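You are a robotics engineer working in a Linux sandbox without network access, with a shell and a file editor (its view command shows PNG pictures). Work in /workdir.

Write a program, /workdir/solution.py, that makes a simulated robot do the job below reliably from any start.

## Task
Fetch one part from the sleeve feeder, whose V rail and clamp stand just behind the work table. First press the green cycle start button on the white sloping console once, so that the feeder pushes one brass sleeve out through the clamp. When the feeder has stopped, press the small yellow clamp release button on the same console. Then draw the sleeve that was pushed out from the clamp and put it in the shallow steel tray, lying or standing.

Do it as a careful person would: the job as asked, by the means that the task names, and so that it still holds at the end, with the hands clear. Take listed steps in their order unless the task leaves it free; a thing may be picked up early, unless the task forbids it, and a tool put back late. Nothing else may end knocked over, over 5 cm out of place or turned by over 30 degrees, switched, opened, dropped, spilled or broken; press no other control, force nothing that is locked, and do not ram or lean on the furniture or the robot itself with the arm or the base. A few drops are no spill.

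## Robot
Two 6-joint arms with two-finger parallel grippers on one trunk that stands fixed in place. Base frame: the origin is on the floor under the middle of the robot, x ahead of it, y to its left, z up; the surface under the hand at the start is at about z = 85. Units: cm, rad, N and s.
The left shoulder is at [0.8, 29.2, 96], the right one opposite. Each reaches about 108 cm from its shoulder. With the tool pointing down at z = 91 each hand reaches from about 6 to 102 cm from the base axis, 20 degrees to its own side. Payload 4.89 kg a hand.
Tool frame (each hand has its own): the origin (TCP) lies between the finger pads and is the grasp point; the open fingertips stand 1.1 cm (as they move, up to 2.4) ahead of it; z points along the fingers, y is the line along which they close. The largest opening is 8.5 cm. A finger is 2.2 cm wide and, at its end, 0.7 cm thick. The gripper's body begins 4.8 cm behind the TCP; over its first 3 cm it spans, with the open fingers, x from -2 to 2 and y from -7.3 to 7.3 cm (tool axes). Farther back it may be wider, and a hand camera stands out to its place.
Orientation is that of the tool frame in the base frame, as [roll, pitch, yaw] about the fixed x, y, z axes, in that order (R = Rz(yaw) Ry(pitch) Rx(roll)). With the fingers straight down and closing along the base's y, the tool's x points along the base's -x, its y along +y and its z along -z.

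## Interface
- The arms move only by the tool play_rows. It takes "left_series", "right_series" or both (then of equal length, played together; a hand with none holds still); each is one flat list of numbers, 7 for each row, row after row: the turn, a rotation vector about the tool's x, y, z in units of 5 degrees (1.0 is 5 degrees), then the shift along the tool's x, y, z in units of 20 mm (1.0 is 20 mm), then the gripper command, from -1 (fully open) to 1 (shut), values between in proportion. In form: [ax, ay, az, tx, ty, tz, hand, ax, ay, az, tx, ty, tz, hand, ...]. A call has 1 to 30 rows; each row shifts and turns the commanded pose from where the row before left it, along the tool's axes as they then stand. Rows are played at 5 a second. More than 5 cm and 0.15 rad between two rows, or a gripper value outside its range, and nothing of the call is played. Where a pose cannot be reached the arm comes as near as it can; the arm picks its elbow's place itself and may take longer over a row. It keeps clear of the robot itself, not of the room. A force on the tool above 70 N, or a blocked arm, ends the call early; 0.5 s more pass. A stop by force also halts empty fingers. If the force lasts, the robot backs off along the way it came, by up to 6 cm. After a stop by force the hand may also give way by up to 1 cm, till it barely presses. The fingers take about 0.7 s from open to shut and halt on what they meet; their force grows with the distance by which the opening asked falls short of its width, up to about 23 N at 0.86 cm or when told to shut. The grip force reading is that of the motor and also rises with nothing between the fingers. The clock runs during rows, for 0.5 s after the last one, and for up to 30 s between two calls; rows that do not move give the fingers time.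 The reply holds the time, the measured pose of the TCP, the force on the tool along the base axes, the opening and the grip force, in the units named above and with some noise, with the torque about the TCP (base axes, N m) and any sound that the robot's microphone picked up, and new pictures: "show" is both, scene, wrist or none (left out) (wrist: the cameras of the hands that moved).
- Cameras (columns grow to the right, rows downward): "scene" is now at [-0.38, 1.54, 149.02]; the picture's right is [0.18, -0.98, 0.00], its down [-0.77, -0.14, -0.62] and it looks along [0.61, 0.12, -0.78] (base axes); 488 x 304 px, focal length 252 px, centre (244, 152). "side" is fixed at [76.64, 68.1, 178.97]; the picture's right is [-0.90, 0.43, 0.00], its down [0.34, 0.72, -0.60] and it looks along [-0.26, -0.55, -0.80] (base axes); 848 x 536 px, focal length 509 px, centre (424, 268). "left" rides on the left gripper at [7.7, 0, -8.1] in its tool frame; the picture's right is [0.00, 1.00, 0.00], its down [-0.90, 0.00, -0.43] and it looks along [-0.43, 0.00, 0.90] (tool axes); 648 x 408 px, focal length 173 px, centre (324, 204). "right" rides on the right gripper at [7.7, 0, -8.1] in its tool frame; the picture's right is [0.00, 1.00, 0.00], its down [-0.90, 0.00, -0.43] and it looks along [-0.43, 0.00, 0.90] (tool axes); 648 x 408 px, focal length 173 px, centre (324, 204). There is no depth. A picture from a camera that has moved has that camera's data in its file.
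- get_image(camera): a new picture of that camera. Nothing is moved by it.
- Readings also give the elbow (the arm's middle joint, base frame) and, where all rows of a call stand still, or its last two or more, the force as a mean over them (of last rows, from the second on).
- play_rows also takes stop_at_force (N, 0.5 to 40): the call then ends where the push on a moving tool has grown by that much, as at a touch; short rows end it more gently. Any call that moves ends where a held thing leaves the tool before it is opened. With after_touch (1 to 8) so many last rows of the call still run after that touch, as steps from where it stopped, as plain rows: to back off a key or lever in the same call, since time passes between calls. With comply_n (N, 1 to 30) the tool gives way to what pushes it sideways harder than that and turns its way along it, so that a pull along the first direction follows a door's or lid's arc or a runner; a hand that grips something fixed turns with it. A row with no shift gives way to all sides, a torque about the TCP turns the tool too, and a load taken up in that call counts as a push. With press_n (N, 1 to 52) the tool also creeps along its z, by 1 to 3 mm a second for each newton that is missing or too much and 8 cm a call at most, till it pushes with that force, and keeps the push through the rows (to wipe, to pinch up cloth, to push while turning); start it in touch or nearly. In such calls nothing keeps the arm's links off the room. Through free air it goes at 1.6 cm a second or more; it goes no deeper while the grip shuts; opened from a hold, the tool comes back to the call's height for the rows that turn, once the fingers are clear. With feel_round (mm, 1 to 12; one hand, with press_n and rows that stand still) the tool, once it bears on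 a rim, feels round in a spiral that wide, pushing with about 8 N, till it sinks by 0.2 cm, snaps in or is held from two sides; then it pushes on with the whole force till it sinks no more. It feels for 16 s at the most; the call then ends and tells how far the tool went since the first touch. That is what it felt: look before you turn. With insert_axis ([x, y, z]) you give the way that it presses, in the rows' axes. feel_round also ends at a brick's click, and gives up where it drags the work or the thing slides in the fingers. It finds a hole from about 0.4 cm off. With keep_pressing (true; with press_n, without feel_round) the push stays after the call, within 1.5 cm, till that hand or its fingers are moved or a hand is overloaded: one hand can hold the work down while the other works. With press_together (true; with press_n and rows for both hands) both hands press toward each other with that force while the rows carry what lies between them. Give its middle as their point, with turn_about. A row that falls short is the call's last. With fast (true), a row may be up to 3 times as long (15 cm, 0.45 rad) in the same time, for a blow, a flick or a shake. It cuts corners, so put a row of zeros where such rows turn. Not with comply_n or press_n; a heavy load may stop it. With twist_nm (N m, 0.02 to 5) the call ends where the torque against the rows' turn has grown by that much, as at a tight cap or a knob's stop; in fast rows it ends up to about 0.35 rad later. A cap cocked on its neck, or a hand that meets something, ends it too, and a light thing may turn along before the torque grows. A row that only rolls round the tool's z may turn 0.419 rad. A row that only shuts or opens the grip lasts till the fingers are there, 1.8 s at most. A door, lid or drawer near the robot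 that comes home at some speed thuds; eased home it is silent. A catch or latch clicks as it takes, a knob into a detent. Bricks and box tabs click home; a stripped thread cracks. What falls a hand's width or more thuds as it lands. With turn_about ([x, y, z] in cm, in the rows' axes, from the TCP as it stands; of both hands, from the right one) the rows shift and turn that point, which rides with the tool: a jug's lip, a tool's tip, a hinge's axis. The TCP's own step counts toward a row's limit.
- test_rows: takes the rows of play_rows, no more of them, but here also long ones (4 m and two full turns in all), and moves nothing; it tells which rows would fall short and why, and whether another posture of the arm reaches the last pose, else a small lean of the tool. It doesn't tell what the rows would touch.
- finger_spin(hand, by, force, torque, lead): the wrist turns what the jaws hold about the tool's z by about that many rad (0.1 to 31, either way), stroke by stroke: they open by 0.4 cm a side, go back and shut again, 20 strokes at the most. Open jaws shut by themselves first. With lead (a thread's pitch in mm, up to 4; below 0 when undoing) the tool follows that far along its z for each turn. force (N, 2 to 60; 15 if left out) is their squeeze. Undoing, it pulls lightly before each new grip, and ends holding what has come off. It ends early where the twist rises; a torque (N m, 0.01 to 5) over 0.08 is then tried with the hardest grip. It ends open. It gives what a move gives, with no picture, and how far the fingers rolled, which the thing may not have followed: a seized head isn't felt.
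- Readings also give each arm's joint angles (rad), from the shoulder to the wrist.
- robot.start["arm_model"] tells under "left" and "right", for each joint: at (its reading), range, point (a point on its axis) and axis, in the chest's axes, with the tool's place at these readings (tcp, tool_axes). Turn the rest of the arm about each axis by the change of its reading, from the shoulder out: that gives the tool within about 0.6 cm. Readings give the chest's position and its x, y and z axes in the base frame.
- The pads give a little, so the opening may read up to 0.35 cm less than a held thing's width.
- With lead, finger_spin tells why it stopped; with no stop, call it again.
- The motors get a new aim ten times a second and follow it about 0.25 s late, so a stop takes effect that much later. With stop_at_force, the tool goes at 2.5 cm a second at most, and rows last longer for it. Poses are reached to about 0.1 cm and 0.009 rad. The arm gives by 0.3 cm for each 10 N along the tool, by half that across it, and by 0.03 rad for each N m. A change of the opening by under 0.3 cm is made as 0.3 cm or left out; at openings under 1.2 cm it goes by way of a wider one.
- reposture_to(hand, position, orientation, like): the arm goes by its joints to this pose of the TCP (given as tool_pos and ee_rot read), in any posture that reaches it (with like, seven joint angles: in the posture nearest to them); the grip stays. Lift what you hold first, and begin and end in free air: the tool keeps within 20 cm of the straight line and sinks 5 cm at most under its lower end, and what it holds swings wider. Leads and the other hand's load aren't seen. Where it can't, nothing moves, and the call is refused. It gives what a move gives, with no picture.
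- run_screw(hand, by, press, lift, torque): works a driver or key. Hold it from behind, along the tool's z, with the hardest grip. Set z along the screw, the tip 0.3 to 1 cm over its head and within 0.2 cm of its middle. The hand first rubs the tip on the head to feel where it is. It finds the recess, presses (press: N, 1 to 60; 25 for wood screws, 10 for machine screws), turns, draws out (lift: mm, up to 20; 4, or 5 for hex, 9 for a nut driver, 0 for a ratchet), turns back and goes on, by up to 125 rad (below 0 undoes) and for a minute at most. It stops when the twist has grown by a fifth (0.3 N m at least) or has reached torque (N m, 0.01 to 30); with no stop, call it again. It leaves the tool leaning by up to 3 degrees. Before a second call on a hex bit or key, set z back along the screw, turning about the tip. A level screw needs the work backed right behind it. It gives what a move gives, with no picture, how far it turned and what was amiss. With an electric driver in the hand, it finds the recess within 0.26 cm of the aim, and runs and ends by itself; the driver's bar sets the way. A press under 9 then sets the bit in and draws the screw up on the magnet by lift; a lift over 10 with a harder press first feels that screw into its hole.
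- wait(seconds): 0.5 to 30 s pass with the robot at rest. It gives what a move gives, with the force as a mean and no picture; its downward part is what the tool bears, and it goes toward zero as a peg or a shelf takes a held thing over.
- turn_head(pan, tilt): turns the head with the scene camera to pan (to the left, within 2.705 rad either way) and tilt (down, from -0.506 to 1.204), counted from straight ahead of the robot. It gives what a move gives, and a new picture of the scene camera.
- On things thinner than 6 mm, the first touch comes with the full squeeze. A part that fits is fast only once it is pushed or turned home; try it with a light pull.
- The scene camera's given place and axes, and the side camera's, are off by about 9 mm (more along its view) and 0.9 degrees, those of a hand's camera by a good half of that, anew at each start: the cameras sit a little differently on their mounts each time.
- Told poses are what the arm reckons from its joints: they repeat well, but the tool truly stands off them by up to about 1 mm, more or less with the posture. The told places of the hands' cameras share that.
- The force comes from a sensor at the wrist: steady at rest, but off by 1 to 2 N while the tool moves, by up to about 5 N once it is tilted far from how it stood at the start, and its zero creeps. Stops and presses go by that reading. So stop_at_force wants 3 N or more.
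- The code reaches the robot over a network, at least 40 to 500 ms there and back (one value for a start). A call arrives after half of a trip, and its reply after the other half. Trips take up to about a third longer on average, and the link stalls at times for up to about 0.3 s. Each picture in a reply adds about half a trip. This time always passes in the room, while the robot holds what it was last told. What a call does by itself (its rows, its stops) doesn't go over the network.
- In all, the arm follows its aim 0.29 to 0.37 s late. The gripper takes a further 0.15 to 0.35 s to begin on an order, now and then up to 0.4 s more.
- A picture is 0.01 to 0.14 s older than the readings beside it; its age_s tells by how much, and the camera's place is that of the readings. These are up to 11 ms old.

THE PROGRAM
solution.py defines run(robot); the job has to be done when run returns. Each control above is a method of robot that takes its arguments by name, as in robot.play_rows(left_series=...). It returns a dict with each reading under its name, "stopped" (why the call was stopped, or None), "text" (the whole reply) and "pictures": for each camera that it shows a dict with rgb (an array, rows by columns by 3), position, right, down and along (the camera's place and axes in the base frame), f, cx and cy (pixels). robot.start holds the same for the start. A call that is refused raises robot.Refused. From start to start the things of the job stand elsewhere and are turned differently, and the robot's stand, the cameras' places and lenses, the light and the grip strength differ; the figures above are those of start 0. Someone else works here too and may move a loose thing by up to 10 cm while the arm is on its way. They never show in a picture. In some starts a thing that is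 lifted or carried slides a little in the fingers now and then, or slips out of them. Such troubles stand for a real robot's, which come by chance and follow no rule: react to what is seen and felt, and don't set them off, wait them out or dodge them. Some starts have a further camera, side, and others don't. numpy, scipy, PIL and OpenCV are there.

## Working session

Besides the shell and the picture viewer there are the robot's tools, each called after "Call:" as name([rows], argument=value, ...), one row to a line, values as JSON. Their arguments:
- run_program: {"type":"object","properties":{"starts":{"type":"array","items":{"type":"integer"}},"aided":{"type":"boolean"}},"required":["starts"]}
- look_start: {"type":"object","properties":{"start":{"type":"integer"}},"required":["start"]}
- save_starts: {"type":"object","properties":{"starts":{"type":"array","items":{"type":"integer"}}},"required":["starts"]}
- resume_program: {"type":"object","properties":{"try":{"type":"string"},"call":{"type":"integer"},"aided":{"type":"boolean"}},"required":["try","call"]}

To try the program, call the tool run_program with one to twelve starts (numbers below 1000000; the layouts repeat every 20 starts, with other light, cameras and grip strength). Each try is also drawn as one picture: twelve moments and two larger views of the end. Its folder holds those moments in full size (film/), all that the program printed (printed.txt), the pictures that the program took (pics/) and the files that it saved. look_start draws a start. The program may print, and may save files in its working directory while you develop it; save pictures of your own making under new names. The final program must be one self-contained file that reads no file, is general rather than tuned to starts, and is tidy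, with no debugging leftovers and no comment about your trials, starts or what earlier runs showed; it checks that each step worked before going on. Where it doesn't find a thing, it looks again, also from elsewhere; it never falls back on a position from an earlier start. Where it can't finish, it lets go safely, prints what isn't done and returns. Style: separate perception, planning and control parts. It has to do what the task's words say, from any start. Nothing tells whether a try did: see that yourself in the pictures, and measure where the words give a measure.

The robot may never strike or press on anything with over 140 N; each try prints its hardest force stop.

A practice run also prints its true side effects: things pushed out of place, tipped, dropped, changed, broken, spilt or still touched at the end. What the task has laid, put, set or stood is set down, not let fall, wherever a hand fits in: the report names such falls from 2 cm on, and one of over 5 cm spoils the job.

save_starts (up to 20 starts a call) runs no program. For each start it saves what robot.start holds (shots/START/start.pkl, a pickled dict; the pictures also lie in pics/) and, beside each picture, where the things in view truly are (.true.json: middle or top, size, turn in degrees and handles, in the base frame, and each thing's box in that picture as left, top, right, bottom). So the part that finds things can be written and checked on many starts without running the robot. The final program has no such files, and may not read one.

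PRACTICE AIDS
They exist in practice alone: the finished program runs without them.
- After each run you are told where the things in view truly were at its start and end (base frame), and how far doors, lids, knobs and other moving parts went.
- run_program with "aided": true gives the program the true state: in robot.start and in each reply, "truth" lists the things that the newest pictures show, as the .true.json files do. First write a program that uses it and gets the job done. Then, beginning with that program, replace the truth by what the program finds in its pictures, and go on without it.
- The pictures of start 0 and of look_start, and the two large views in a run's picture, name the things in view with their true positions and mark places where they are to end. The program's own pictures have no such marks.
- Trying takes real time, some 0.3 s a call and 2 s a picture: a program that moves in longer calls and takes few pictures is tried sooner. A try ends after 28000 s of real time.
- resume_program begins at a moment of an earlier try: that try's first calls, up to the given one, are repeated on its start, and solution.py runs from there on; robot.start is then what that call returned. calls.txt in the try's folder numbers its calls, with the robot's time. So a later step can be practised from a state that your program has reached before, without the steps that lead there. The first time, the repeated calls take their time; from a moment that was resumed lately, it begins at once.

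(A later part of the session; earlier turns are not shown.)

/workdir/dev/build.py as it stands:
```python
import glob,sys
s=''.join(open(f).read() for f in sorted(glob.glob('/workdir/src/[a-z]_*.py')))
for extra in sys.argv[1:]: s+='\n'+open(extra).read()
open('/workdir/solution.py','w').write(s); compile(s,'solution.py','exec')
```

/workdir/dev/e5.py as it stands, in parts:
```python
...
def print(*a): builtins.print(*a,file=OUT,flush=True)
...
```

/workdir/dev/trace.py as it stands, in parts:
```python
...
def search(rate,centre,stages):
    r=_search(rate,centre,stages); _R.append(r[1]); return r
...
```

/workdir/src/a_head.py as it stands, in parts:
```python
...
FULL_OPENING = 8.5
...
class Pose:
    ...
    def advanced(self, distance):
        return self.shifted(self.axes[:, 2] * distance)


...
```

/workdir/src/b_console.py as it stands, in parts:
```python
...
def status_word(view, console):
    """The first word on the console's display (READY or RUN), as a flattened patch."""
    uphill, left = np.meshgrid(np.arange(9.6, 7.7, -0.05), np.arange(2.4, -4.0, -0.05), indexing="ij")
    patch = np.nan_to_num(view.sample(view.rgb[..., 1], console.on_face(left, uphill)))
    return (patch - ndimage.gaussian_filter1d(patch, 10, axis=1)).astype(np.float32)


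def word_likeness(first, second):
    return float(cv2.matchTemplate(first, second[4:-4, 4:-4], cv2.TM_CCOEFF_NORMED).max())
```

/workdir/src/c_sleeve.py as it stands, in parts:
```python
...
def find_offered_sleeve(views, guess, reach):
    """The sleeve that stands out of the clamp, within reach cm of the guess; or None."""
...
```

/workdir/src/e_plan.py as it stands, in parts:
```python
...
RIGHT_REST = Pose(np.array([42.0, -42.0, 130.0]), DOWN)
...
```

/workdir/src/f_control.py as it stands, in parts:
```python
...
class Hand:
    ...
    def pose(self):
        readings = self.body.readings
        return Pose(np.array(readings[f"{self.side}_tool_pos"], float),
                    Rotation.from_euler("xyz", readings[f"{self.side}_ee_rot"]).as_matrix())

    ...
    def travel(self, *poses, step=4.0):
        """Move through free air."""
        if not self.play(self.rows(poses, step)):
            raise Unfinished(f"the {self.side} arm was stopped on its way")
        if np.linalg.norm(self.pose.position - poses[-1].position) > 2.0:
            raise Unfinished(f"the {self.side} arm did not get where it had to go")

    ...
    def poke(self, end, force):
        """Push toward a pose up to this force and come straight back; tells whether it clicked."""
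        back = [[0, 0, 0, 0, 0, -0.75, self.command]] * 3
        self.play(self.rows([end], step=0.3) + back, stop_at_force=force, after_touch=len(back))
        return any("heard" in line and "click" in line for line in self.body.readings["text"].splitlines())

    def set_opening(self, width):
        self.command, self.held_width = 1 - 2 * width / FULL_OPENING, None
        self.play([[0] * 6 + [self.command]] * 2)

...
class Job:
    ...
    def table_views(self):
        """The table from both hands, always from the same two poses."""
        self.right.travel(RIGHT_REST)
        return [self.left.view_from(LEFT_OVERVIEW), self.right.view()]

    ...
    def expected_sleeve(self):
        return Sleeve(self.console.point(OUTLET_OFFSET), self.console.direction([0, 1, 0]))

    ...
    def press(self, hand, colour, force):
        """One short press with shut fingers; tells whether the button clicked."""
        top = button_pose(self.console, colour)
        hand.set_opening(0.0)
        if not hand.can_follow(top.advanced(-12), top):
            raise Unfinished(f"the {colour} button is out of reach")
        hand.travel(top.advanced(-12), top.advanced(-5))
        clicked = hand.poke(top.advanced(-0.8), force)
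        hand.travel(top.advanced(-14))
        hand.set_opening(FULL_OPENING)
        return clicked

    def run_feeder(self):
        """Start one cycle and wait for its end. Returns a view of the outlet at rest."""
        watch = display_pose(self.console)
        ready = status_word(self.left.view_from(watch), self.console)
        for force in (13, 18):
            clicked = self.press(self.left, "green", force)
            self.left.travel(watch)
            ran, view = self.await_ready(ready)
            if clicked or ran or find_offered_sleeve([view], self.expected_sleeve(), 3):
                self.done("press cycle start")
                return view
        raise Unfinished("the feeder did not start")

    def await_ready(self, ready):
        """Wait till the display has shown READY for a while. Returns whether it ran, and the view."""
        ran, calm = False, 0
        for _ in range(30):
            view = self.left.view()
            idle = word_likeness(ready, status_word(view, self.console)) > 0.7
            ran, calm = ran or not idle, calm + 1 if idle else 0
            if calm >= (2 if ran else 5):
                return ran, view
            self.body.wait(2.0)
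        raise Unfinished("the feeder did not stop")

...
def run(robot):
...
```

```bash
cd /workdir && cut -c1-230 runs/007_start26/out.txt; tail -32 runs/007_start29/out.txt | cut -c1-230
```

```text
2.4 travel play_rows right [41.97, -41.93, 130.01] F [0.0, -0.2, 0.8] w 8.51 0.1  
3.8 travel play_rows left [49.99, 15.0, 125.95] F [0.1, 0.5, -0.5] w 8.51 0.0  
    find_tray Tray(centre=([39.8, 13.2, 85.4]), yaw=np.float64(-0.06999999999999912)) rating 0.92
7.7 travel play_rows left [60.04, 12.01, 126.03] F [-3.5, 1.8, -0.3] w 8.51 0.1  
    find_buttons Console(origin=array([86.36,  3.14, 96.55]), yaw=np.float64(0.006964472845943695)) 
9.9 travel play_rows left [63.94, 0.02, 123.98] F [-2.7, 1.8, 0.0] w 8.51 0.1  
    find_buttons Console(origin=array([86.8 ,  3.01, 96.24]), yaw=np.float64(-0.004026773842683558)) 
11.6 travel play_rows left [63.92, -0.02, 123.97] F [-2.9, 1.7, -0.1] w 8.51 0.2  
    find_buttons Console(origin=array([86.81,  3.01, 96.22]), yaw=np.float64(-0.0061955018679942225)) 
15.2 travel play_rows left [75.52, -3.0, 110.43] F [-3.1, 0.6, 0.3] w 8.51 0.2  
    find_buttons Console(origin=array([87.  ,  2.88, 96.64]), yaw=np.float64(-0.0002813201136738738)) 
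18.4 travel play_rows left [80.37, -5.08, 107.51] F [-3.2, 1.1, 0.5] w 8.51 0.1  
    find_buttons Console(origin=array([86.76,  3.11, 96.19]), yaw=np.float64(-0.007180085972507724)) 
20.9 travel play_rows left [83.4, -5.48, 108.79] F [-2.4, 0.9, 0.1] w 8.51 0.0  
    find_buttons Console(origin=array([86.86,  3.51, 96.31]), yaw=np.float64(-0.005597100718949692)) 
24.3 travel play_rows left [75.28, -6.31, 110.96] F [-2.3, 1.7, 0.1] w 8.51 0.1  
    find_buttons Console(origin=array([87.  ,  3.72, 96.33]), yaw=np.float64(-0.005165144024601849)) 
    fit_console (Console(origin=([87.44,  3.21, 96.  ]), yaw=np.float64(0.0006045163845754009)), ([-0.1 ,  0.04,  0.81,  0.  ,  0.01,  0.  ]), 0.13875916651097747) 
27.9 travel play_rows left [88.5, 1.48, 109.93] F [-2.1, 0.8, -0.1] w 8.51 0.0  
30.4 set_opening play_rows left [88.49, 1.47, 109.95] F [-2.3, 0.4, 0.0] w 0.0 19.3  
32.5 travel play_rows left [84.53, 3.1, 100.51] F [-2.1, 0.8, 0.4] w 0.0 20.5  
37.3 poke play_rows left [83.81, 3.28, 101.65] F [-1.8, 0.6, 0.1] w 0.0 19.8  ['heard: click']
38.5 travel play_rows left [79.57, 3.21, 108.2] F [-1.7, 0.9, -0.5] w 0.0 19.8  
40.6 set_opening play_rows left [79.58, 3.21, 108.19] F [-1.4, 0.3, 0.1] w 8.51 0.0  
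42.0 travel play_rows left [88.5, 1.41, 109.97] F [-2.1, 1.4, 0.0] w 8.51 0.1  
    word_likeness 0.9399323463439941 
45.0 await_ready wait left [88.5, 1.41, 109.97] F [-2.1, 1.3, 0.2] w 8.51 0.1  
    word_likeness 0.9298856258392334 
48.0 await_ready wait left [88.5, 1.41, 109.97] F [-2.3, 1.1, 0.2] w 8.51 0.1  
    word_likeness 0.9315187335014343 
50.9 await_ready wait left [88.5, 1.41, 109.97] F [-2.5, 1.2, 0.3] w 8.51 0.0  
    word_likeness 0.9342228174209595 
53.9 await_ready wait left [88.5, 1.41, 109.97] F [-2.0, 1.5, 0.3] w 8.51 0.0  
    word_likeness 0.9284391403198242 
57.4 travel play_rows left [81.52, 21.32, 116.8] F [-3.2, 1.2, 0.1] w 8.51 0.1  
    find_offered_sleeve Sleeve(mouth=([ 98.53,  28.26, 104.8 ]), axis=([-0.,  1.,  0.])) rating 1.04
59.3 travel play_rows left [90.31, 23.32, 109.56] F [-3.7, 1.6, 0.6] w 8.51 0.0  
60.9 travel play_rows left [92.89, 29.38, 108.03] F [-3.9, 1.0, 0.8] w 8.51 0.0  
    find_offered_sleeve Sleeve(mouth=([ 98.43,  28.11, 104.85]), axis=([-0.,  1.,  0.])) rating 1.10
63.6 set_opening play_rows right [41.98, -41.94, 129.99] F [-0.7, -0.5, 0.0] w 0.0 20.9  
67.8 travel play_rows right [84.53, -12.02, 100.63] F [0.9, -0.4, -0.4] w 0.0 21.1  
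72.6 poke play_rows right [83.81, -12.0, 101.66] F [0.5, -0.4, -0.9] w 0.0 21.0  ['heard: click']
74.1 travel play_rows right [79.68, -11.99, 108.21] F [0.3, -1.0, -0.6] w 0.0 21.0  
76.1 set_opening play_rows right [79.69, -11.99, 108.17] F [0.3, -0.7, -0.3] w 8.51 0.2  
79.7 travel play_rows right [42.02, -41.87, 130.16] F [-0.2, -0.6, -0.3] w 8.51 0.1  
80.7 travel play_rows left [92.73, 29.2, 108.12] F [-4.0, 1.1, 0.5] w 8.51 0.0  
84.3 feel play_rows left [98.84, 29.17, 104.6] F [-4.2, 1.4, 0.3] w 8.51 0.0  
86.8 set_opening play_rows left [98.84, 29.17, 104.61] F [-4.3, 1.6, 0.4] w 5.36 26.1  
90.8 feel play_rows left [98.85, 23.2, 104.56] F [-3.8, 1.5, -0.1] w 5.36 25.8  
94.1 travel play_rows left [83.84, 23.14, 106.66] F [-3.7, 1.4, -5.2] w 5.36 25.5  
99.3 travel play_rows left [52.01, 20.24, 106.32] F [-0.1, 1.0, -7.3] w 5.33 24.3  
    find_held_sleeve Sleeve(mouth=([ 1.15, -0.  , -0.62]), axis=([-0.98,  0.  ,  0.18])) rating 0.81
    find_tray Tray(centre=([40.4, 13.5, 85.4]), yaw=np.float64(-0.07999999999999911)) rating 0.88
102.8 travel play_rows left [39.09, 15.05, 93.82] F [0.1, 1.7, -7.2] w 5.33 24.0  
106.6 feel play_rows left [39.36, 15.36, 88.65] F [-0.6, 0.8, -6.0] w 5.33 24.2  
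107.9 feel play_rows left [39.38, 15.36, 88.51] F [-0.5, 1.0, -6.4] w 5.33 23.4 stopped in row 3 (left hand): the force on the tool changed by as much as was asked; the commanded pose now lies on the row's line, as far along as th
109.1 play wait left [39.39, 15.36, 88.54] F [-0.7, 0.7, -6.1] w 5.33 23.8  
110.8 set_opening play_rows left [39.34, 15.3, 88.55] F [-0.5, 0.7, -0.8] w 7.36 0.1  
113.0 travel play_rows left [39.4, 15.32, 108.48] F [-0.8, 0.7, -0.4] w 7.36 0.0  
114.6 set_opening play_rows left [39.41, 15.31, 108.48] F [-0.7, 0.6, -0.7] w 8.51 0.0  
117.4 travel play_rows left [45.35, 24.48, 107.98] F [0.3, 0.1, -0.1] w 8.51 0.0  
120.6 travel play_rows left [45.4, 2.66, 108.0] F [0.0, 0.4, -0.5] w 8.51 0.0  
    find_tray Tray(centre=([40.3, 13.5, 85.4]), yaw=np.float64(-0.0699999999999991)) rating 0.98
    find_resting_sleeve Sleeve(mouth=([38.53, 16.38, 88.05]), axis=([ 0.51, -0.86,  0.  ])) rating 0.78
68.0 await_ready wait left [83.46, 6.44, 109.97] F [-1.5, 0.8, -2.9] w 8.53 0.1  
    word_likeness 0.921250581741333 
72.2 travel play_rows left [76.65, 26.39, 116.7] F [-1.2, -1.0, -3.9] w 8.53 0.1  
    find_offered_sleeve Sleeve(mouth=([ 93.48,  33.12, 104.83]), axis=([0., 1., 0.])) rating 1.13
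74.8 travel play_rows left [85.22, 28.21, 109.58] F [-1.9, -0.5, -2.9] w 8.53 0.1  
77.0 travel play_rows left [87.84, 34.35, 108.03] F [-2.1, -0.5, -2.8] w 8.53 0.0  
    find_offered_sleeve Sleeve(mouth=([ 93.48,  33.17, 104.83]), axis=([0., 1., 0.])) rating 1.15
80.5 set_opening play_rows right [41.93, -41.96, 130.03] F [-0.4, -0.1, -0.2] w 0.0 15.9  
85.3 travel play_rows right [79.38, -6.97, 100.52] F [-0.8, -0.5, 0.3] w 0.0 16.2  
90.6 poke play_rows right [78.68, -6.98, 101.62] F [-0.8, -1.1, -0.1] w 0.0 15.9  ['heard: click']
92.1 travel play_rows right [74.66, -6.95, 108.08] F [-0.1, -0.6, 0.0] w 0.0 16.0  
94.6 set_opening play_rows right [74.65, -6.94, 108.12] F [-0.1, -0.6, -0.1] w 8.49 0.1  
98.5 travel play_rows right [41.87, -41.84, 130.21] F [0.3, -0.1, -0.7] w 8.49 0.1  
99.9 travel play_rows left [87.84, 34.29, 108.11] F [-1.8, -0.6, -3.4] w 8.53 0.1  
103.8 feel play_rows left [93.95, 34.26, 104.56] F [-1.6, -0.5, -2.8] w 8.53 0.2  
107.5 set_opening play_rows left [93.95, 34.24, 104.55] F [-2.4, -1.0, -4.3] w 5.39 20.0  
111.0 feel play_rows left [94.03, 28.24, 104.54] F [-1.5, 0.1, -5.2] w 5.36 19.6  
114.7 travel play_rows left [78.78, 28.36, 106.57] F [-1.7, -0.2, -8.4] w 5.33 19.0  
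119.9 travel play_rows left [44.94, 42.82, 106.43] F [1.4, -1.2, -4.8] w 5.27 18.7  
    find_held_sleeve Sleeve(mouth=([ 1.35, -0.  , -1.06]), axis=([-0.97,  0.  ,  0.26])) rating 0.76
    find_tray Tray(centre=([36.9, 32.8, 85.4]), yaw=np.float64(0.48359877559830006)) rating 0.96
124.0 travel play_rows left [35.17, 33.43, 93.59] F [0.7, 0.0, -5.9] w 5.27 18.7  
128.3 feel play_rows left [35.52, 33.88, 88.36] F [-0.2, 0.7, -6.9] w 5.27 18.6  
130.4 feel play_rows left [35.47, 33.87, 87.68] F [-0.1, 0.6, -6.9] w 5.27 18.2 stopped in row 6 (left hand): the force on the tool changed by as much as was asked; the commanded pose now lies on the row's line, as far along as th
131.9 play wait left [35.47, 33.87, 87.7] F [-0.1, 0.7, -6.8] w 5.27 17.9  
134.1 set_opening play_rows left [35.48, 33.87, 87.71] F [-0.1, 0.4, -1.0] w 7.28 0.0  
136.6 travel play_rows left [35.4, 33.85, 108.41] F [0.1, 1.4, -1.8] w 7.28 0.0  
138.6 set_opening play_rows left [35.41, 33.85, 108.42] F [0.0, 1.0, -2.0] w 8.53 0.1  
141.4 travel play_rows left [41.91, 43.77, 108.07] F [0.2, 0.2, -1.0] w 8.53 0.0  
144.5 travel play_rows left [41.83, 21.79, 107.95] F [0.6, 0.2, -1.1] w 8.53 0.1  
    find_tray Tray(centre=([36.8, 32.7, 85.4]), yaw=np.float64(0.47359877559830005)) rating 0.99
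    find_resting_sleeve Sleeve(mouth=([34.43, 34.74, 88.05]), axis=([ 0.78, -0.62,  0.  ])) rating 0.75
```

View /workdir/runs/007_start29/film.png

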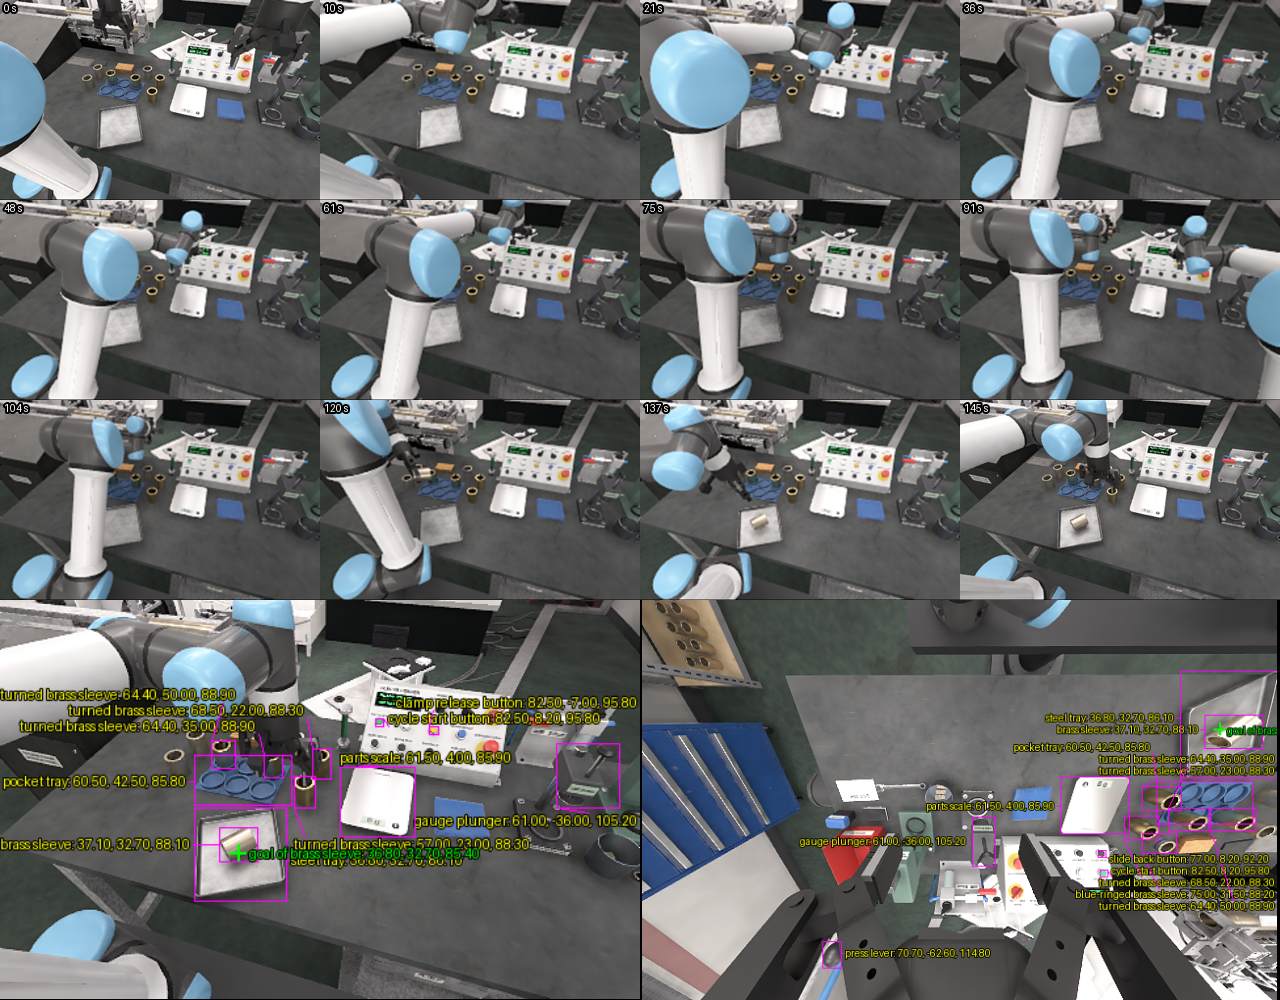

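```bash
cd /workdir && python - <<'EOF'
s=open('src/f_control.py').read()
s=s.replace('''        clicked = hand.poke(top.advanced(-0.8), force)
        hand.travel(top.advanced(-14))
        hand.set_opening(FULL_OPENING)
        return clicked
''','''        return hand.poke(top.advanced(-0.8), force)
''')
s=s.replace('''            ran, view = self.await_ready(ready)
            if clicked or ran or find_offered_sleeve([view], self.expected_sleeve(), 3):
''','''            ran = self.await_ready(ready)
            self.left.set_opening(FULL_OPENING)
            view = self.left.view()
            if clicked or ran or find_offered_sleeve([view], self.expected_sleeve(), 3):
''')
s=s.replace('''        """Wait till the display has shown READY for a while. Returns whether it ran, and the view."""
        ran, calm = False, 0
        for _ in range(30):
            view = self.left.view()
            idle = word_likeness(ready, status_word(view, self.console)) > 0.7
            ran, calm = ran or not idle, calm + 1 if idle else 0
            if calm >= (2 if ran else 5):
                return ran, view
''','''        """Wait till the display has shown READY for a while; tells whether it showed a run."""
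        ran, calm = False, 0
        for _ in range(30):
            idle = word_likeness(ready, status_word(self.left.view(), self.console)) > 0.7
            ran, calm = ran or not idle, calm + 1 if idle else 0
            if calm >= (2 if ran else 5):
                return ran
''')
s=s.replace('''        self.right.travel(RIGHT_REST)
        if not clicked:''','''        self.right.travel(self.right.pose.advanced(-9), RIGHT_REST)
        self.right.set_opening(FULL_OPENING)
        if not clicked:''')
open('src/f_control.py','w').write(s)
EOF
python dev/build.py dev/trace.py
cat > dev/summ.py <<'EOF'
import sys,glob,re
for d in sorted(sum([glob.glob(a) for a in sys.argv[1:]],[])):
    L=open(d+'/out.txt').read().split('\n'); o=[]
    g=lambda key:[l for l in L if key in l]
    rt=lambda key:' '.join(('-' if 'None' in l else '')+l.split('rating')[-1].strip() for l in g(key))
    o.append('word '+' '.join('%.2f'%float(l.split()[1]) for l in g('word_like')))
    o.append('res '+' '.join(l.split(',')[-1].strip()[:4] for l in g('fit_console')))
    o.append('off '+rt('find_offered')); o.append('tray '+rt('find_tray'))
    o.append('held '+' '.join(re.findall(r'([-\d.]+)\s*\]\)\) r',l)[0] if 'None' not in l else '-' for l in g('find_held'))+'/'+rt('find_held')); o.append('rest '+rt('find_resting'))
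    o.append('clicks %d'%len(g('click'))); o.append('stops '+' '.join(re.findall(r'([\d.]+)\] F',l)[0] for l in g('stopped')))
    gr=[l for l in L if re.search(r'w 5\.\d+ ',l)]; o.append('grip '+(gr[0].split(' w ')[1].split()[1] if gr else '-'))
    o+= ['CANNOT']*len(g('cannot'))+[l.split('[')[-1] for l in g('heard') if 'click' not in l]
    print(d.split('/')[-1],' | '.join(o))
EOF
```

```text
(no output)
```

Call:
run_program(starts=[41,42,43,44,45,47,50,53])

```text
start 41: the program ran to its end; ended at 114 s after 69 calls; force stops 0; side effects: none; picture: runs/008_start41/film.png
truly, at the start (base frame, cm): cycle start button middle [87.5, 3.2, 95.8], slid to -0.0 (shut 0.0, open 0.4); clamp release button middle [87.5, -12.0, 95.8], slid to -0.0 (shut 0.0, open 0.4); brass sleeve middle [98.5, 38.3, 104.8], turned 180.0 degrees; blank tray top [39.3, 10.9, 85.4], turned -62.0 degrees; steel tray middle [39.3, 10.9, 86.1], turned -62.0 degrees
truly, at the end (base frame, cm): cycle start button middle [87.5, 3.2, 95.8], slid to -0.0 (shut 0.0, open 0.4); clamp release button middle [87.5, -12.0, 95.8], slid to -0.0 (shut 0.0, open 0.4); brass sleeve middle [39.4, 11.0, 88.1], turned 27.0 degrees; blank tray top [39.3, 10.9, 85.4], turned -62.0 degrees; steel tray middle [39.3, 10.9, 86.1], turned -62.0 degrees; parts scale tare button middle [57.9, -6.5, 86.9], slid to -0.0 (shut 0.0, open 0.2); parts scale middle [66.5, -1.0, 85.9], turned -90.0 degrees; turned brass sleeve middle [62.0, 18.0, 88.3], turned 20.0 degrees; gauge plunger middle [66.0, -41.0, 105.2], slid to -0.0 (shut 0.0, open 5.2); cleaning cloth middle [66.0, -22.0, 85.3], its own corners [[59.3, -16.1, 85.1], [59.2, -16.7, 85.3], [59.6, -16.6, 85.4], [59.9, -16.2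, 85.6]], 27% lying open; turned brass sleeve middle [73.5, 17.0, 88.3], turned 67.0 degrees; slide back button middle [82.0, 3.2, 92.2], slid to -0.0 (shut 0.0, open 0.4); slide out button middle [82.0, -4.4, 92.2], slid to -0.0 (shut 0.0, open 0.4); ram back button middle [82.0, -12.0, 92.2], slid to -0.0 (shut 0.0, open 0.4); turned brass sleeve middle [69.4, 30.0, 88.9], turned -27.0 degrees; press lever middle [75.7, -67.6, 114.8], turned to -0.0 degrees (shut 0.0, open 80.0)
truly, parts that move: cycle start button slides from 0 (shut) to 4 (open) mm: -0 at the start, -0 to -0 on the way, -0 at the end; clamp release button slides from 0 (shut) to 4 (open) mm: -0 at the start, -0 to -0 on the way, -0 at the end; gauge plunger slides from 0 (shut) to 52 (open) mm: -0 at the start, -0 to -0 on the way, -0 at the end; press lever turns from 0 (shut) to 80 (open) degrees: -0 at the start, -0 to -0 on the way, -0 at the end; slide back button slides from 0 (shut) to 4 (open) mm: -0 at the start, -0 to -0 on the way, -0 at the end; parts scale tare button slides from 0 (shut) to 2 (open) mm: -0 at the start, -0 to -0 on the way, -0 at the end; slide out button slides from 0 (shut) to 4 (open) mm: -0 at the start, -0 to -0 on the way, -0 at the end; clamp button slides from 0 (shut) to 4 (open) mm: -0 at the start, -0 to -0 on the way, -0 at the end
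Done: the sleeve is in the tray.

start 42: the program ran to its end; ended at 142 s after 84 calls; force stops 0; side effects: rail sleeve was dropped, not set down; brass sleeve was let fall 16 cm into its place; picture: runs/008_start42/film.png
truly, at the start (base frame, cm): cycle start button middle [92.5, -1.8, 95.8], slid to -0.0 (shut 0.0, open 0.4); clamp release button middle [92.5, -17.0, 95.8], slid to -0.0 (shut 0.0, open 0.4); brass sleeve middle [103.5, 33.3, 104.8], turned -180.0 degrees; blank tray top [45.6, -17.1, 85.4], turned 178.0 degrees; gauge plunger middle [71.0, -46.0, 105.2], slid to -0.0 (shut 0.0, open 5.2); steel tray middle [45.6, -17.1, 86.1], turned 178.0 degrees; turned brass sleeve middle [67.0, 13.0, 88.3], turned 20.0 degrees; cleaning cloth middle [71.0, -27.0, 85.3], its own corners [[64.3, -21.1, 85.1], [64.2, -21.7, 85.3], [64.6, -21.6, 85.4], [64.9, -21.2, 85.6]], 27% lying open; parts scale tare button middle [62.9, -11.5, 86.9], slid to -0.0 (shut 0.0, open 0.2); offcut tin middle [66.0, -58.5, 88.0], turned -90.0 degrees
truly, at the end (base frame, cm): cycle start button middle [92.5, -1.8, 95.8], slid to -0.0 (shut 0.0, open 0.4); clamp release button middle [92.5, -17.0, 95.8], slid to -0.0 (shut 0.0, open 0.4); brass sleeve middle [77.2, -4.0, 89.5], turned 30.0 degrees; blank tray top [45.6, -17.1, 85.4], turned 178.0 degrees; gauge plunger middle [71.0, -46.0, 105.2], slid to -0.0 (shut 0.0, open 5.2)
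truly, parts that move: cycle start button slides from 0 (shut) to 4 (open) mm: -0 at the start, -0 to -0 on the way, -0 at the end; clamp release button slides from 0 (shut) to 4 (open) mm: -0 at the start, -0 to -0 on the way, -0 at the end; gauge plunger slides from 0 (shut) to 52 (open) mm: -0 at the start, -0 to -0 on the way, -0 at the end; parts scale tare button slides from 0 (shut) to 2 (open) mm: -0 at the start, -0 to -0 on the way, -0 at the end; slide back button slides from 0 (shut) to 4 (open) mm: -0 at the start, -0 to -0 on the way, -0 at the end; slide out button slides from 0 (shut) to 4 (open) mm: -0 at the start, -0 to -0 on the way, -0 at the end; clamp button slides from 0 (shut) to 4 (open) mm: -0 at the start, -0 to -0 on the way, -0 at the end; ram back button slides from 0 (shut) to 4 (open) mm: -0 at the start, -0 to -0 on the way, -0 at the end
The sleeve slipped out of the fingers; looking for it.
Stopped, because the sleeve got away and was not found again. Not done: put it in the tray.

start 43: the program ran to its end; ended at 110 s after 69 calls; force stops 0; side effects: none; picture: runs/008_start43/film.png
truly, at the start (base frame, cm): cycle start button middle [87.5, 3.2, 95.8], slid to -0.0 (shut 0.0, open 0.4); clamp release button middle [87.5, -12.0, 95.8], slid to -0.0 (shut 0.0, open 0.4); brass sleeve middle [98.5, 38.3, 104.8], turned 180.0 degrees; blank tray top [39.9, -5.6, 85.4], turned -18.0 degrees; gauge plunger middle [66.0, -41.0, 105.2], slid to -0.0 (shut 0.0, open 5.2); turned brass sleeve middle [62.0, 18.0, 88.3], turned 20.0 degrees; turned brass sleeve middle [69.4, 30.0, 88.9], turned -27.0 degrees; turned brass sleeve middle [73.5, 17.0, 88.3], turned 67.0 degrees; cleaning cloth middle [66.0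, -22.0, 85.3], its own corners [[59.3, -16.1, 85.1], [59.2, -16.7, 85.3], [59.6, -16.6, 85.4], [59.9, -16.2, 85.6]], 27% lying open; parts scale tare button middle [57.9, -6.5, 86.9], slid to -0.0 (shut 0.0, open 0.2); pocket tray middle [65.5, 37.5, 85.8], turned -90.0 degrees; parts scale middle [66.5, -1.0, 85.9], turned -90.0 degrees; feeder emergency stop middle [83.3, -26.8, 95.9], slid to 0.0 (shut 0.0, open 0.8); blue-ringed brass sleeve middle [80.0, 26.5, 88.2], turned -121.0 degrees; steel tray middle [39.9, -5.6, 86.1], turned -18.0 degrees; slide back button middle [82.0, 3.2, 92.2], slid to -0.0 (shut 0.0, open 0.4)
truly, at the end (base frame, cm): cycle start button middle [87.5, 3.2, 95.8], slid to -0.0 (shut 0.0, open 0.4); clamp release button middle [87.5, -12.0, 95.8], slid to -0.0 (shut 0.0, open 0.4); brass sleeve middle [35.4, -6.4, 88.1], turned -165.0 degrees; blank tray top [39.9, -5.6, 85.4], turned -18.0 degrees; steel tray middle [39.9, -5.6, 86.1], turned -18.0 degrees; parts scale tare button middle [57.9, -6.5, 86.9], slid to -0.0 (shut 0.0, open 0.2); cleaning cloth middle [66.0, -22.0, 85.3], its own corners [[59.3, -16.1, 85.1], [59.2, -16.7, 85.3], [59.6, -16.6, 85.4], [59.9, -16.2, 85.6]], 27% lying open; gauge plunger middle [66.0, -41.0, 105.2], slid to -0.0 (shut 0.0, open 5.2); parts scale middle [66.5, -1.0, 85.9], turned -90.0 degrees; ram out button middle [82.0, -19.6, 92.2], slid to -0.0 (shut 0.0, open 0.4); ram back button middle [82.0, -12.0, 92.2], slid to -0.0 (shut 0.0, open 0.4); feeder emergency stop middle [83.3, -26.8, 95.9], slid to 0.0 (shut 0.0, open 0.8); slide out button middle [82.0, -4.4, 92.2], slid to -0.0 (shut 0.0, open 0.4); turned brass sleeve middle [62.0, 18.0, 88.3], turned 20.0 degrees; counter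 reset button middle [87.5, -19.6, 95.8], slid to -0.0 (shut 0.0, open 0.4); press lever middle [75.7, -67.6, 114.8], turned to -0.0 degrees (shut 0.0, open 80.0)
truly, parts that move: cycle start button slides from 0 (shut) to 4 (open) mm: -0 at the start, -0 to -0 on the way, -0 at the end; clamp release button slides from 0 (shut) to 4 (open) mm: -0 at the start, -0 to -0 on the way, -0 at the end; gauge plunger slides from 0 (shut) to 52 (open) mm: -0 at the start, -0 to -0 on the way, -0 at the end; parts scale tare button slides from 0 (shut) to 2 (open) mm: -0 at the start, -0 to -0 on the way, -0 at the end; feeder emergency stop slides from 0 (shut) to 8 (open) mm: 0 at the start, 0 to 0 on the way, 0 at the end; slide back button slides from 0 (shut) to 4 (open) mm: -0 at the start, -0 to -0 on the way, -0 at the end; press lever turns from 0 (shut) to 80 (open) degrees: -0 at the start, -0 to -0 on the way, -0 at the end; slide out button slides from 0 (shut) to 4 (open) mm: -0 at the start, -0 to -0 on the way, -0 at the end
Done: the sleeve is in the tray.

start 44: the program ran to its end; ended at 112 s after 69 calls; force stops 0; side effects: none; picture: runs/008_start44/film.png
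truly, at the start (base frame, cm): cycle start button middle [87.5, -1.8, 95.8], slid to -0.0 (shut 0.0, open 0.4); clamp release button middle [87.5, -17.0, 95.8], slid to -0.0 (shut 0.0, open 0.4); brass sleeve middle [98.5, 33.3, 104.8], turned 180.0 degrees; blank tray top [40.9, -1.3, 85.4], turned -81.0 degrees; gauge plunger middle [66.0, -46.0, 105.2], slid to -0.0 (shut 0.0, open 5.2); turned brass sleeve middle [62.0, 13.0, 88.3], turned 20.0 degrees; steel tray middle [40.9, -1.3, 86.1], turned -81.0 degrees; parts scale tare button middle [57.9, -11.5, 86.9], slid to -0.0 (shut 0.0, open 0.2); cleaning cloth middle [66.0, -27.0, 85.3], its own corners [[59.3, -21.1, 85.1], [59.2, -21.7, 85.3], [59.6, -21.6, 85.4], [59.9, -21.2, 85.6]], 27% lying open; turned brass sleeve middle [69.4, 25.0, 88.9], turned -27.0 degrees; turned brass sleeve middle [73.5, 12.0, 88.3], turned 67.0 degrees; feeder emergency stop middle [83.3, -31.8, 95.9], slid to 0.0 (shut 0.0, open 0.8); parts scale middle [66.5, -6.0, 85.9], turned -90.0 degrees
truly, at the end (base frame, cm): cycle start button middle [87.5, -1.8, 95.8], slid to -0.0 (shut 0.0, open 0.4); clamp release button middle [87.5, -17.0, 95.8], slid to -0.0 (shut 0.0, open 0.4); brass sleeve middle [36.4, -2.9, 88.1], turned -162.0 degrees; blank tray top [40.9, -1.3, 85.4], turned -81.0 degrees; parts scale tare button middle [57.9, -11.5, 86.9], slid to -0.0 (shut 0.0, open 0.2); steel tray middle [40.9, -1.3, 86.1], turned -81.0 degrees; parts scale middle [66.5, -6.0, 85.9], turned -90.0 degrees; cleaning cloth middle [66.0, -27.0, 85.3], its own corners [[59.3, -21.1, 85.1], [59.2, -21.7, 85.3], [59.6, -21.6, 85.4], [59.9, -21.2, 85.6]], 27% lying open; gauge plunger middle [66.0, -46.0, 105.2], slid to -0.0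 (shut 0.0, open 5.2); turned brass sleeve middle [62.0, 13.0, 88.3], turned 20.0 degrees; slide out button middle [82.0, -9.4, 92.2], slid to -0.0 (shut 0.0, open 0.4); ram back button middle [82.0, -17.0, 92.2], slid to -0.0 (shut 0.0, open 0.4); slide back button middle [82.0, -1.8, 92.2], slid to -0.0 (shut 0.0, open 0.4); ram out button middle [82.0, -24.6, 92.2], slid to -0.0 (shut 0.0, open 0.4); turned brass sleeve middle [73.5, 12.0, 88.3], turned 67.0 degrees; clamp button middle [87.5, -9.4, 95.8], slid to -0.0 (shut 0.0, open 0.4)
truly, parts that move: cycle start button slides from 0 (shut) to 4 (open) mm: -0 at the start, -0 to -0 on the way, -0 at the end; clamp release button slides from 0 (shut) to 4 (open) mm: -0 at the start, -0 to -0 on the way, -0 at the end; gauge plunger slides from 0 (shut) to 52 (open) mm: -0 at the start, -0 to -0 on the way, -0 at the end; parts scale tare button slides from 0 (shut) to 2 (open) mm: -0 at the start, -0 to -0 on the way, -0 at the end; feeder emergency stop slides from 0 (shut) to 8 (open) mm: 0 at the start, 0 to 0 on the way, 0 at the end; slide back button slides from 0 (shut) to 4 (open) mm: -0 at the start, -0 to -0 on the way, -0 at the end; slide out button slides from 0 (shut) to 4 (open) mm: -0 at the start, -0 to -0 on the way, -0 at the end; clamp button slides from 0 (shut) to 4 (open) mm: -0 at the start, -0 to -0 on the way, -0 at the end
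Done: the sleeve is in the tray.

start 45: the program ran to its end; ended at 114 s after 69 calls; force stops 0; side effects: none; picture: runs/008_start45/film.png
truly, at the start (base frame, cm): cycle start button middle [87.5, 3.2, 95.8], slid to -0.0 (shut 0.0, open 0.4); clamp release button middle [87.5, -12.0, 95.8], slid to -0.0 (shut 0.0, open 0.4); brass sleeve middle [98.5, 38.3, 104.8], turned 180.0 degrees; blank tray top [41.1, -6.5, 85.4], turned -114.0 degrees; gauge plunger middle [66.0, -41.0, 105.2], slid to -0.0 (shut 0.0, open 5.2); turned brass sleeve middle [62.0, 18.0, 88.3], turned 20.0 degrees; steel tray middle [41.1, -6.5, 86.1], turned -114.0 degrees; parts scale tare button middle [57.9, -6.5, 86.9], slid to -0.0 (shut 0.0, open 0.2); parts scale middle [66.5, -1.0, 85.9], turned -90.0 degrees; cleaning cloth middle [66.0, -22.0, 85.3], its own corners [[59.3, -16.1, 85.1], [59.2, -16.7, 85.3], [59.6, -16.6, 85.4], [59.9, -16.2, 85.6]], 27% lying open; turned brass sleeve middle [73.5, 17.0, 88.3], turned 67.0 degrees; turned brass sleeve middle [69.4, 30.0, 88.9], turned -27.0 degrees; feeder emergency stop middle [83.3, -26.8, 95.9], slid to 0.0 (shut 0.0, open 0.8)
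truly, at the end (base frame, cm): cycle start button middle [87.5, 3.2, 95.8], slid to -0.0 (shut 0.0, open 0.4); clamp release button middle [87.5, -12.0, 95.8], slid to -0.0 (shut 0.0, open 0.4); brass sleeve middle [41.1, -6.4, 88.1], turned 16.0 degrees; blank tray top [41.1, -6.5, 85.4], turned -114.0 degrees; steel tray middle [41.1, -6.5, 86.1], turned -114.0 degrees; parts scale tare button middle [57.9, -6.5, 86.9], slid to -0.0 (shut 0.0, open 0.2); cleaning cloth middle [66.0, -22.0, 85.3], its own corners [[59.3, -16.1, 85.1], [59.2, -16.7, 85.3], [59.6, -16.6, 85.4], [59.9, -16.2, 85.6]], 27% lying open; gauge plunger middle [66.0, -41.0, 105.2], slid to -0.0 (shut 0.0, open 5.2); parts scale middle [66.5, -1.0, 85.9], turned -90.0 degrees; ram out button middle [82.0, -19.6, 92.2], slid to -0.0 (shut 0.0, open 0.4); ram back button middle [82.0, -12.0, 92.2], slid to -0.0 (shut 0.0, open 0.4); feeder emergency stop middle [83.3, -26.8, 95.9], slid to 0.0 (shut 0.0, open 0.8); slide out button middle [82.0, -4.4, 92.2], slid to -0.0 (shut 0.0, open 0.4); counter reset button middle [87.5, -19.6, 95.8], slid to -0.0 (shut 0.0, open 0.4); turned brass sleeve middle [62.0, 18.0, 88.3], turned 20.0 degrees; offcut tin middle [61.0, -53.5, 88.0], turned -90.0 degrees
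truly, parts that move: cycle start button slides from 0 (shut) to 4 (open) mm: -0 at the start, -0 to -0 on the way, -0 at the end; clamp release button slides from 0 (shut) to 4 (open) mm: -0 at the start, -0 to -0 on the way, -0 at the end; gauge plunger slides from 0 (shut) to 52 (open) mm: -0 at the start, -0 to -0 on the way, -0 at the end; parts scale tare button slides from 0 (shut) to 2 (open) mm: -0 at the start, -0 to -0 on the way, -0 at the end; feeder emergency stop slides from 0 (shut) to 8 (open) mm: 0 at the start, 0 to 0 on the way, 0 at the end; press lever turns from 0 (shut) to 80 (open) degrees: -0 at the start, -0 to -0 on the way, -0 at the end; slide back button slides from 0 (shut) to 4 (open) mm: -0 at the start, -0 to -0 on the way, -0 at the end; slide out button slides from 0 (shut) to 4 (open) mm: -0 at the start, -0 to -0 on the way, -0 at the end
Done: the sleeve is in the tray.

start 47: the program ran to its end; ended at 124 s after 69 calls; force stops 0; side effects: none; picture: runs/008_start47/film.png
truly, at the start (base frame, cm): cycle start button middle [92.5, 3.2, 95.8], slid to -0.0 (shut 0.0, open 0.4); clamp release button middle [92.5, -12.0, 95.8], slid to -0.0 (shut 0.0, open 0.4); brass sleeve middle [103.5, 38.3, 104.8], turned -180.0 degrees; blank tray top [44.2, 2.1, 85.4], turned -44.0 degrees; steel tray middle [44.2, 2.1, 86.1], turned -44.0 degrees
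truly, at the end (base frame, cm): cycle start button middle [92.5, 3.2, 95.8], slid to -0.0 (shut 0.0, open 0.4); clamp release button middle [92.5, -12.0, 95.8], slid to -0.0 (shut 0.0, open 0.4); brass sleeve middle [43.2, 1.6, 88.1], turned 23.0 degrees; blank tray top [44.2, 2.1, 85.4], turned -44.0 degrees; parts scale tare button middle [62.9, -6.5, 86.9], slid to -0.0 (shut 0.0, open 0.2); steel tray middle [44.2, 2.1, 86.1], turned -44.0 degrees; parts scale middle [71.5, -1.0, 85.9], turned -90.0 degrees; cleaning cloth middle [71.0, -22.0, 85.3], its own corners [[64.3, -16.1, 85.1], [64.2, -16.7, 85.3], [64.6, -16.6, 85.4], [64.9, -16.2, 85.6]], 27% lying open; turned brass sleeve middle [67.0, 18.0, 88.3], turned 20.0 degrees; gauge plunger middle [71.0, -41.0, 105.2], slid to -0.0 (shut 0.0, open 5.2); ram back button middle [87.0, -12.0, 92.2], slid to -0.0 (shut 0.0, open 0.4); slide out button middle [87.0, -4.4, 92.2], slid to -0.0 (shut 0.0, open 0.4); ram out button middle [87.0, -19.6, 92.2], slid to -0.0 (shut 0.0, open 0.4); slide back button middle [87.0, 3.2, 92.2], slid to -0.0 (shut 0.0, open 0.4); turned brass sleeve middle [78.5, 17.0, 88.3], turned 67.0 degrees; feeder emergency stop middle [88.3, -26.8, 95.9], slid to 0.0 (shut 0.0, open 0.8)
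truly, parts that move: cycle start button slides from 0 (shut) to 4 (open) mm: -0 at the start, -0 to -0 on the way, -0 at the end; clamp release button slides from 0 (shut) to 4 (open) mm: -0 at the start, -0 to -0 on the way, -0 at the end; gauge plunger slides from 0 (shut) to 52 (open) mm: -0 at the start, -0 to -0 on the way, -0 at the end; parts scale tare button slides from 0 (shut) to 2 (open) mm: -0 at the start, -0 to -0 on the way, -0 at the end; slide back button slides from 0 (shut) to 4 (open) mm: -0 at the start, -0 to -0 on the way, -0 at the end; slide out button slides from 0 (shut) to 4 (open) mm: -0 at the start, -0 to -0 on the way, -0 at the end; clamp button slides from 0 (shut) to 4 (open) mm: -0 at the start, -0 to -0 on the way, -0 at the end; ram back button slides from 0 (shut) to 4 (open) mm: -0 at the start, -0 to -0 on the way, -0 at the end
Done: the sleeve is in the tray.

start 50: the program ran to its end; ended at 129 s after 85 calls; force stops 0; side effects: none; picture: runs/008_start50/film.png
truly, at the start (base frame, cm): cycle start button middle [92.5, 8.2, 95.8], slid to -0.0 (shut 0.0, open 0.4); clamp release button middle [92.5, -7.0, 95.8], slid to -0.0 (shut 0.0, open 0.4); brass sleeve middle [103.5, 43.3, 104.8], turned 180.0 degrees; blank tray top [42.9, 2.2, 85.4], turned -114.0 degrees; gauge plunger middle [71.0, -36.0, 105.2], slid to -0.0 (shut 0.0, open 5.2); steel tray middle [42.9, 2.2, 86.1], turned -114.0 degrees; turned brass sleeve middle [67.0, 23.0, 88.3], turned 20.0 degrees; cleaning cloth middle [71.0, -17.0, 85.3], its own corners [[64.3, -11.1, 85.1], [64.2, -11.7, 85.3], [64.6, -11.6, 85.4], [64.9, -11.2, 85.6]], 27% lying open; parts scale tare button middle [62.9, -1.5, 86.9], slid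 to -0.0 (shut 0.0, open 0.2)
truly, at the end (base frame, cm): cycle start button middle [92.5, 8.2, 95.8], slid to -0.0 (shut 0.0, open 0.4); clamp release button middle [92.5, -7.0, 95.8], slid to -0.0 (shut 0.0, open 0.4); brass sleeve middle [43.0, 2.2, 88.7], turned -44.0 degrees; blank tray top [42.9, 2.2, 85.4], turned -114.0 degrees; steel tray middle [42.9, 2.2, 86.1], turned -114.0 degrees; parts scale tare button middle [62.9, -1.5, 86.9], slid to -0.0 (shut 0.0, open 0.2); parts scale middle [71.5, 4.0, 85.9], turned -90.0 degrees; cleaning cloth middle [71.0, -17.0, 85.3], its own corners [[64.3, -11.1, 85.1], [64.2, -11.7, 85.3], [64.6, -11.6, 85.4], [64.9, -11.2, 85.6]], 27% lying open; gauge plunger middle [71.0, -36.0, 105.2], slid to -0.0 (shut 0.0, open 5.2); turned brass sleeve middle [67.0, 23.0, 88.3], turned 20.0 degrees; ram back button middle [87.0, -7.0, 92.2], slid to -0.0 (shut 0.0, open 0.4); slide out button middle [87.0, 0.6, 92.2], slid to -0.0 (shut 0.0, open 0.4); ram out button middle [87.0, -14.6, 92.2], slid to -0.0 (shut 0.0, open 0.4); slide back button middle [87.0, 8.2, 92.2], slid to -0.0 (shut 0.0, open 0.4)
truly, parts that move: cycle start button slides from 0 (shut) to 4 (open) mm: -0 at the start, -0 to -0 on the way, -0 at the end; clamp release button slides from 0 (shut) to 4 (open) mm: -0 at the start, -0 to -0 on the way, -0 at the end; gauge plunger slides from 0 (shut) to 52 (open) mm: -0 at the start, -0 to -0 on the way, -0 at the end; parts scale tare button slides from 0 (shut) to 2 (open) mm: -0 at the start, -0 to -0 on the way, -0 at the end; slide back button slides from 0 (shut) to 4 (open) mm: -0 at the start, -0 to -0 on the way, -0 at the end; slide out button slides from 0 (shut) to 4 (open) mm: -0 at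 the start, -0 to -0 on the way, -0 at the end; ram back button slides from 0 (shut) to 4 (open) mm: -0 at the start, -0 to -0 on the way, -0 at the end; clamp button slides from 0 (shut) to 4 (open) mm: -0 at the start, -0 to -0 on the way, -0 at the end
Done: the sleeve is in the tray.

start 53: the program ran to its end; ended at 118 s after 69 calls; force stops 0; side effects: none; picture: runs/008_start53/film.png
truly, at the start (base frame, cm): cycle start button middle [87.5, -1.8, 95.8], slid to -0.0 (shut 0.0, open 0.4); clamp release button middle [87.5, -17.0, 95.8], slid to -0.0 (shut 0.0, open 0.4); brass sleeve middle [98.5, 33.3, 104.8], turned -180.0 degrees; blank tray top [39.5, 2.7, 85.4], turned -25.0 degrees; steel tray middle [39.5, 2.7, 86.1], turned -25.0 degrees; turned brass sleeve middle [62.0, 13.0, 88.3], turned 20.0 degrees
truly, at the end (base frame, cm): cycle start button middle [87.5, -1.8, 95.8], slid to -0.0 (shut 0.0, open 0.4); clamp release button middle [87.5, -17.0, 95.8], slid to -0.0 (shut 0.0, open 0.4); brass sleeve middle [39.7, 2.8, 88.1], turned 21.0 degrees; blank tray top [39.5, 2.7, 85.4], turned -25.0 degrees; parts scale tare button middle [57.9, -11.5, 86.9], slid to -0.0 (shut 0.0, open 0.2); steel tray middle [39.5, 2.7, 86.1], turned -25.0 degrees; parts scale middle [66.5, -6.0, 85.9], turned -90.0 degrees; turned brass sleeve middle [62.0, 13.0, 88.3], turned 20.0 degrees; gauge plunger middle [66.0, -46.0, 105.2], slid to -0.0 (shut 0.0, open 5.2); cleaning cloth middle [66.0, -27.0, 85.3], its own corners [[59.3, -21.1, 85.1], [59.2, -21.7, 85.3], [59.6, -21.6, 85.4], [59.9, -21.2, 85.6]], 27% lying open; turned brass sleeve middle [73.5, 12.0, 88.3], turned 67.0 degrees; slide out button middle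 [82.0, -9.4, 92.2], slid to -0.0 (shut 0.0, open 0.4); slide back button middle [82.0, -1.8, 92.2], slid to -0.0 (shut 0.0, open 0.4); ram back button middle [82.0, -17.0, 92.2], slid to -0.0 (shut 0.0, open 0.4); ram out button middle [82.0, -24.6, 92.2], slid to -0.0 (shut 0.0, open 0.4); clamp button middle [87.5, -9.4, 95.8], slid to -0.0 (shut 0.0, open 0.4)
truly, parts that move: cycle start button slides from 0 (shut) to 4 (open) mm: -0 at the start, -0 to -0 on the way, -0 at the end; clamp release button slides from 0 (shut) to 4 (open) mm: -0 at the start, -0 to -0 on the way, -0 at the end; gauge plunger slides from 0 (shut) to 52 (open) mm: -0 at the start, -0 to -0 on the way, -0 at the end; slide back button slides from 0 (shut) to 4 (open) mm: -0 at the start, -0 to -0 on the way, -0 at the end; slide out button slides from 0 (shut) to 4 (open) mm: -0 at the start, -0 to -0 on the way, -0 at the end; clamp button slides from 0 (shut) to 4 (open) mm: -0 at the start, -0 to -0 on the way, -0 at the end; parts scale tare button slides from 0 (shut) to 2 (open) mm: -0 at the start, -0 to -0 on the way, -0 at the end; ram back button slides from 0 (shut) to 4 (open) mm: -0 at the start, -0 to -0 on the way, -0 at the end
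Done: the sleeve is in the tray.
```

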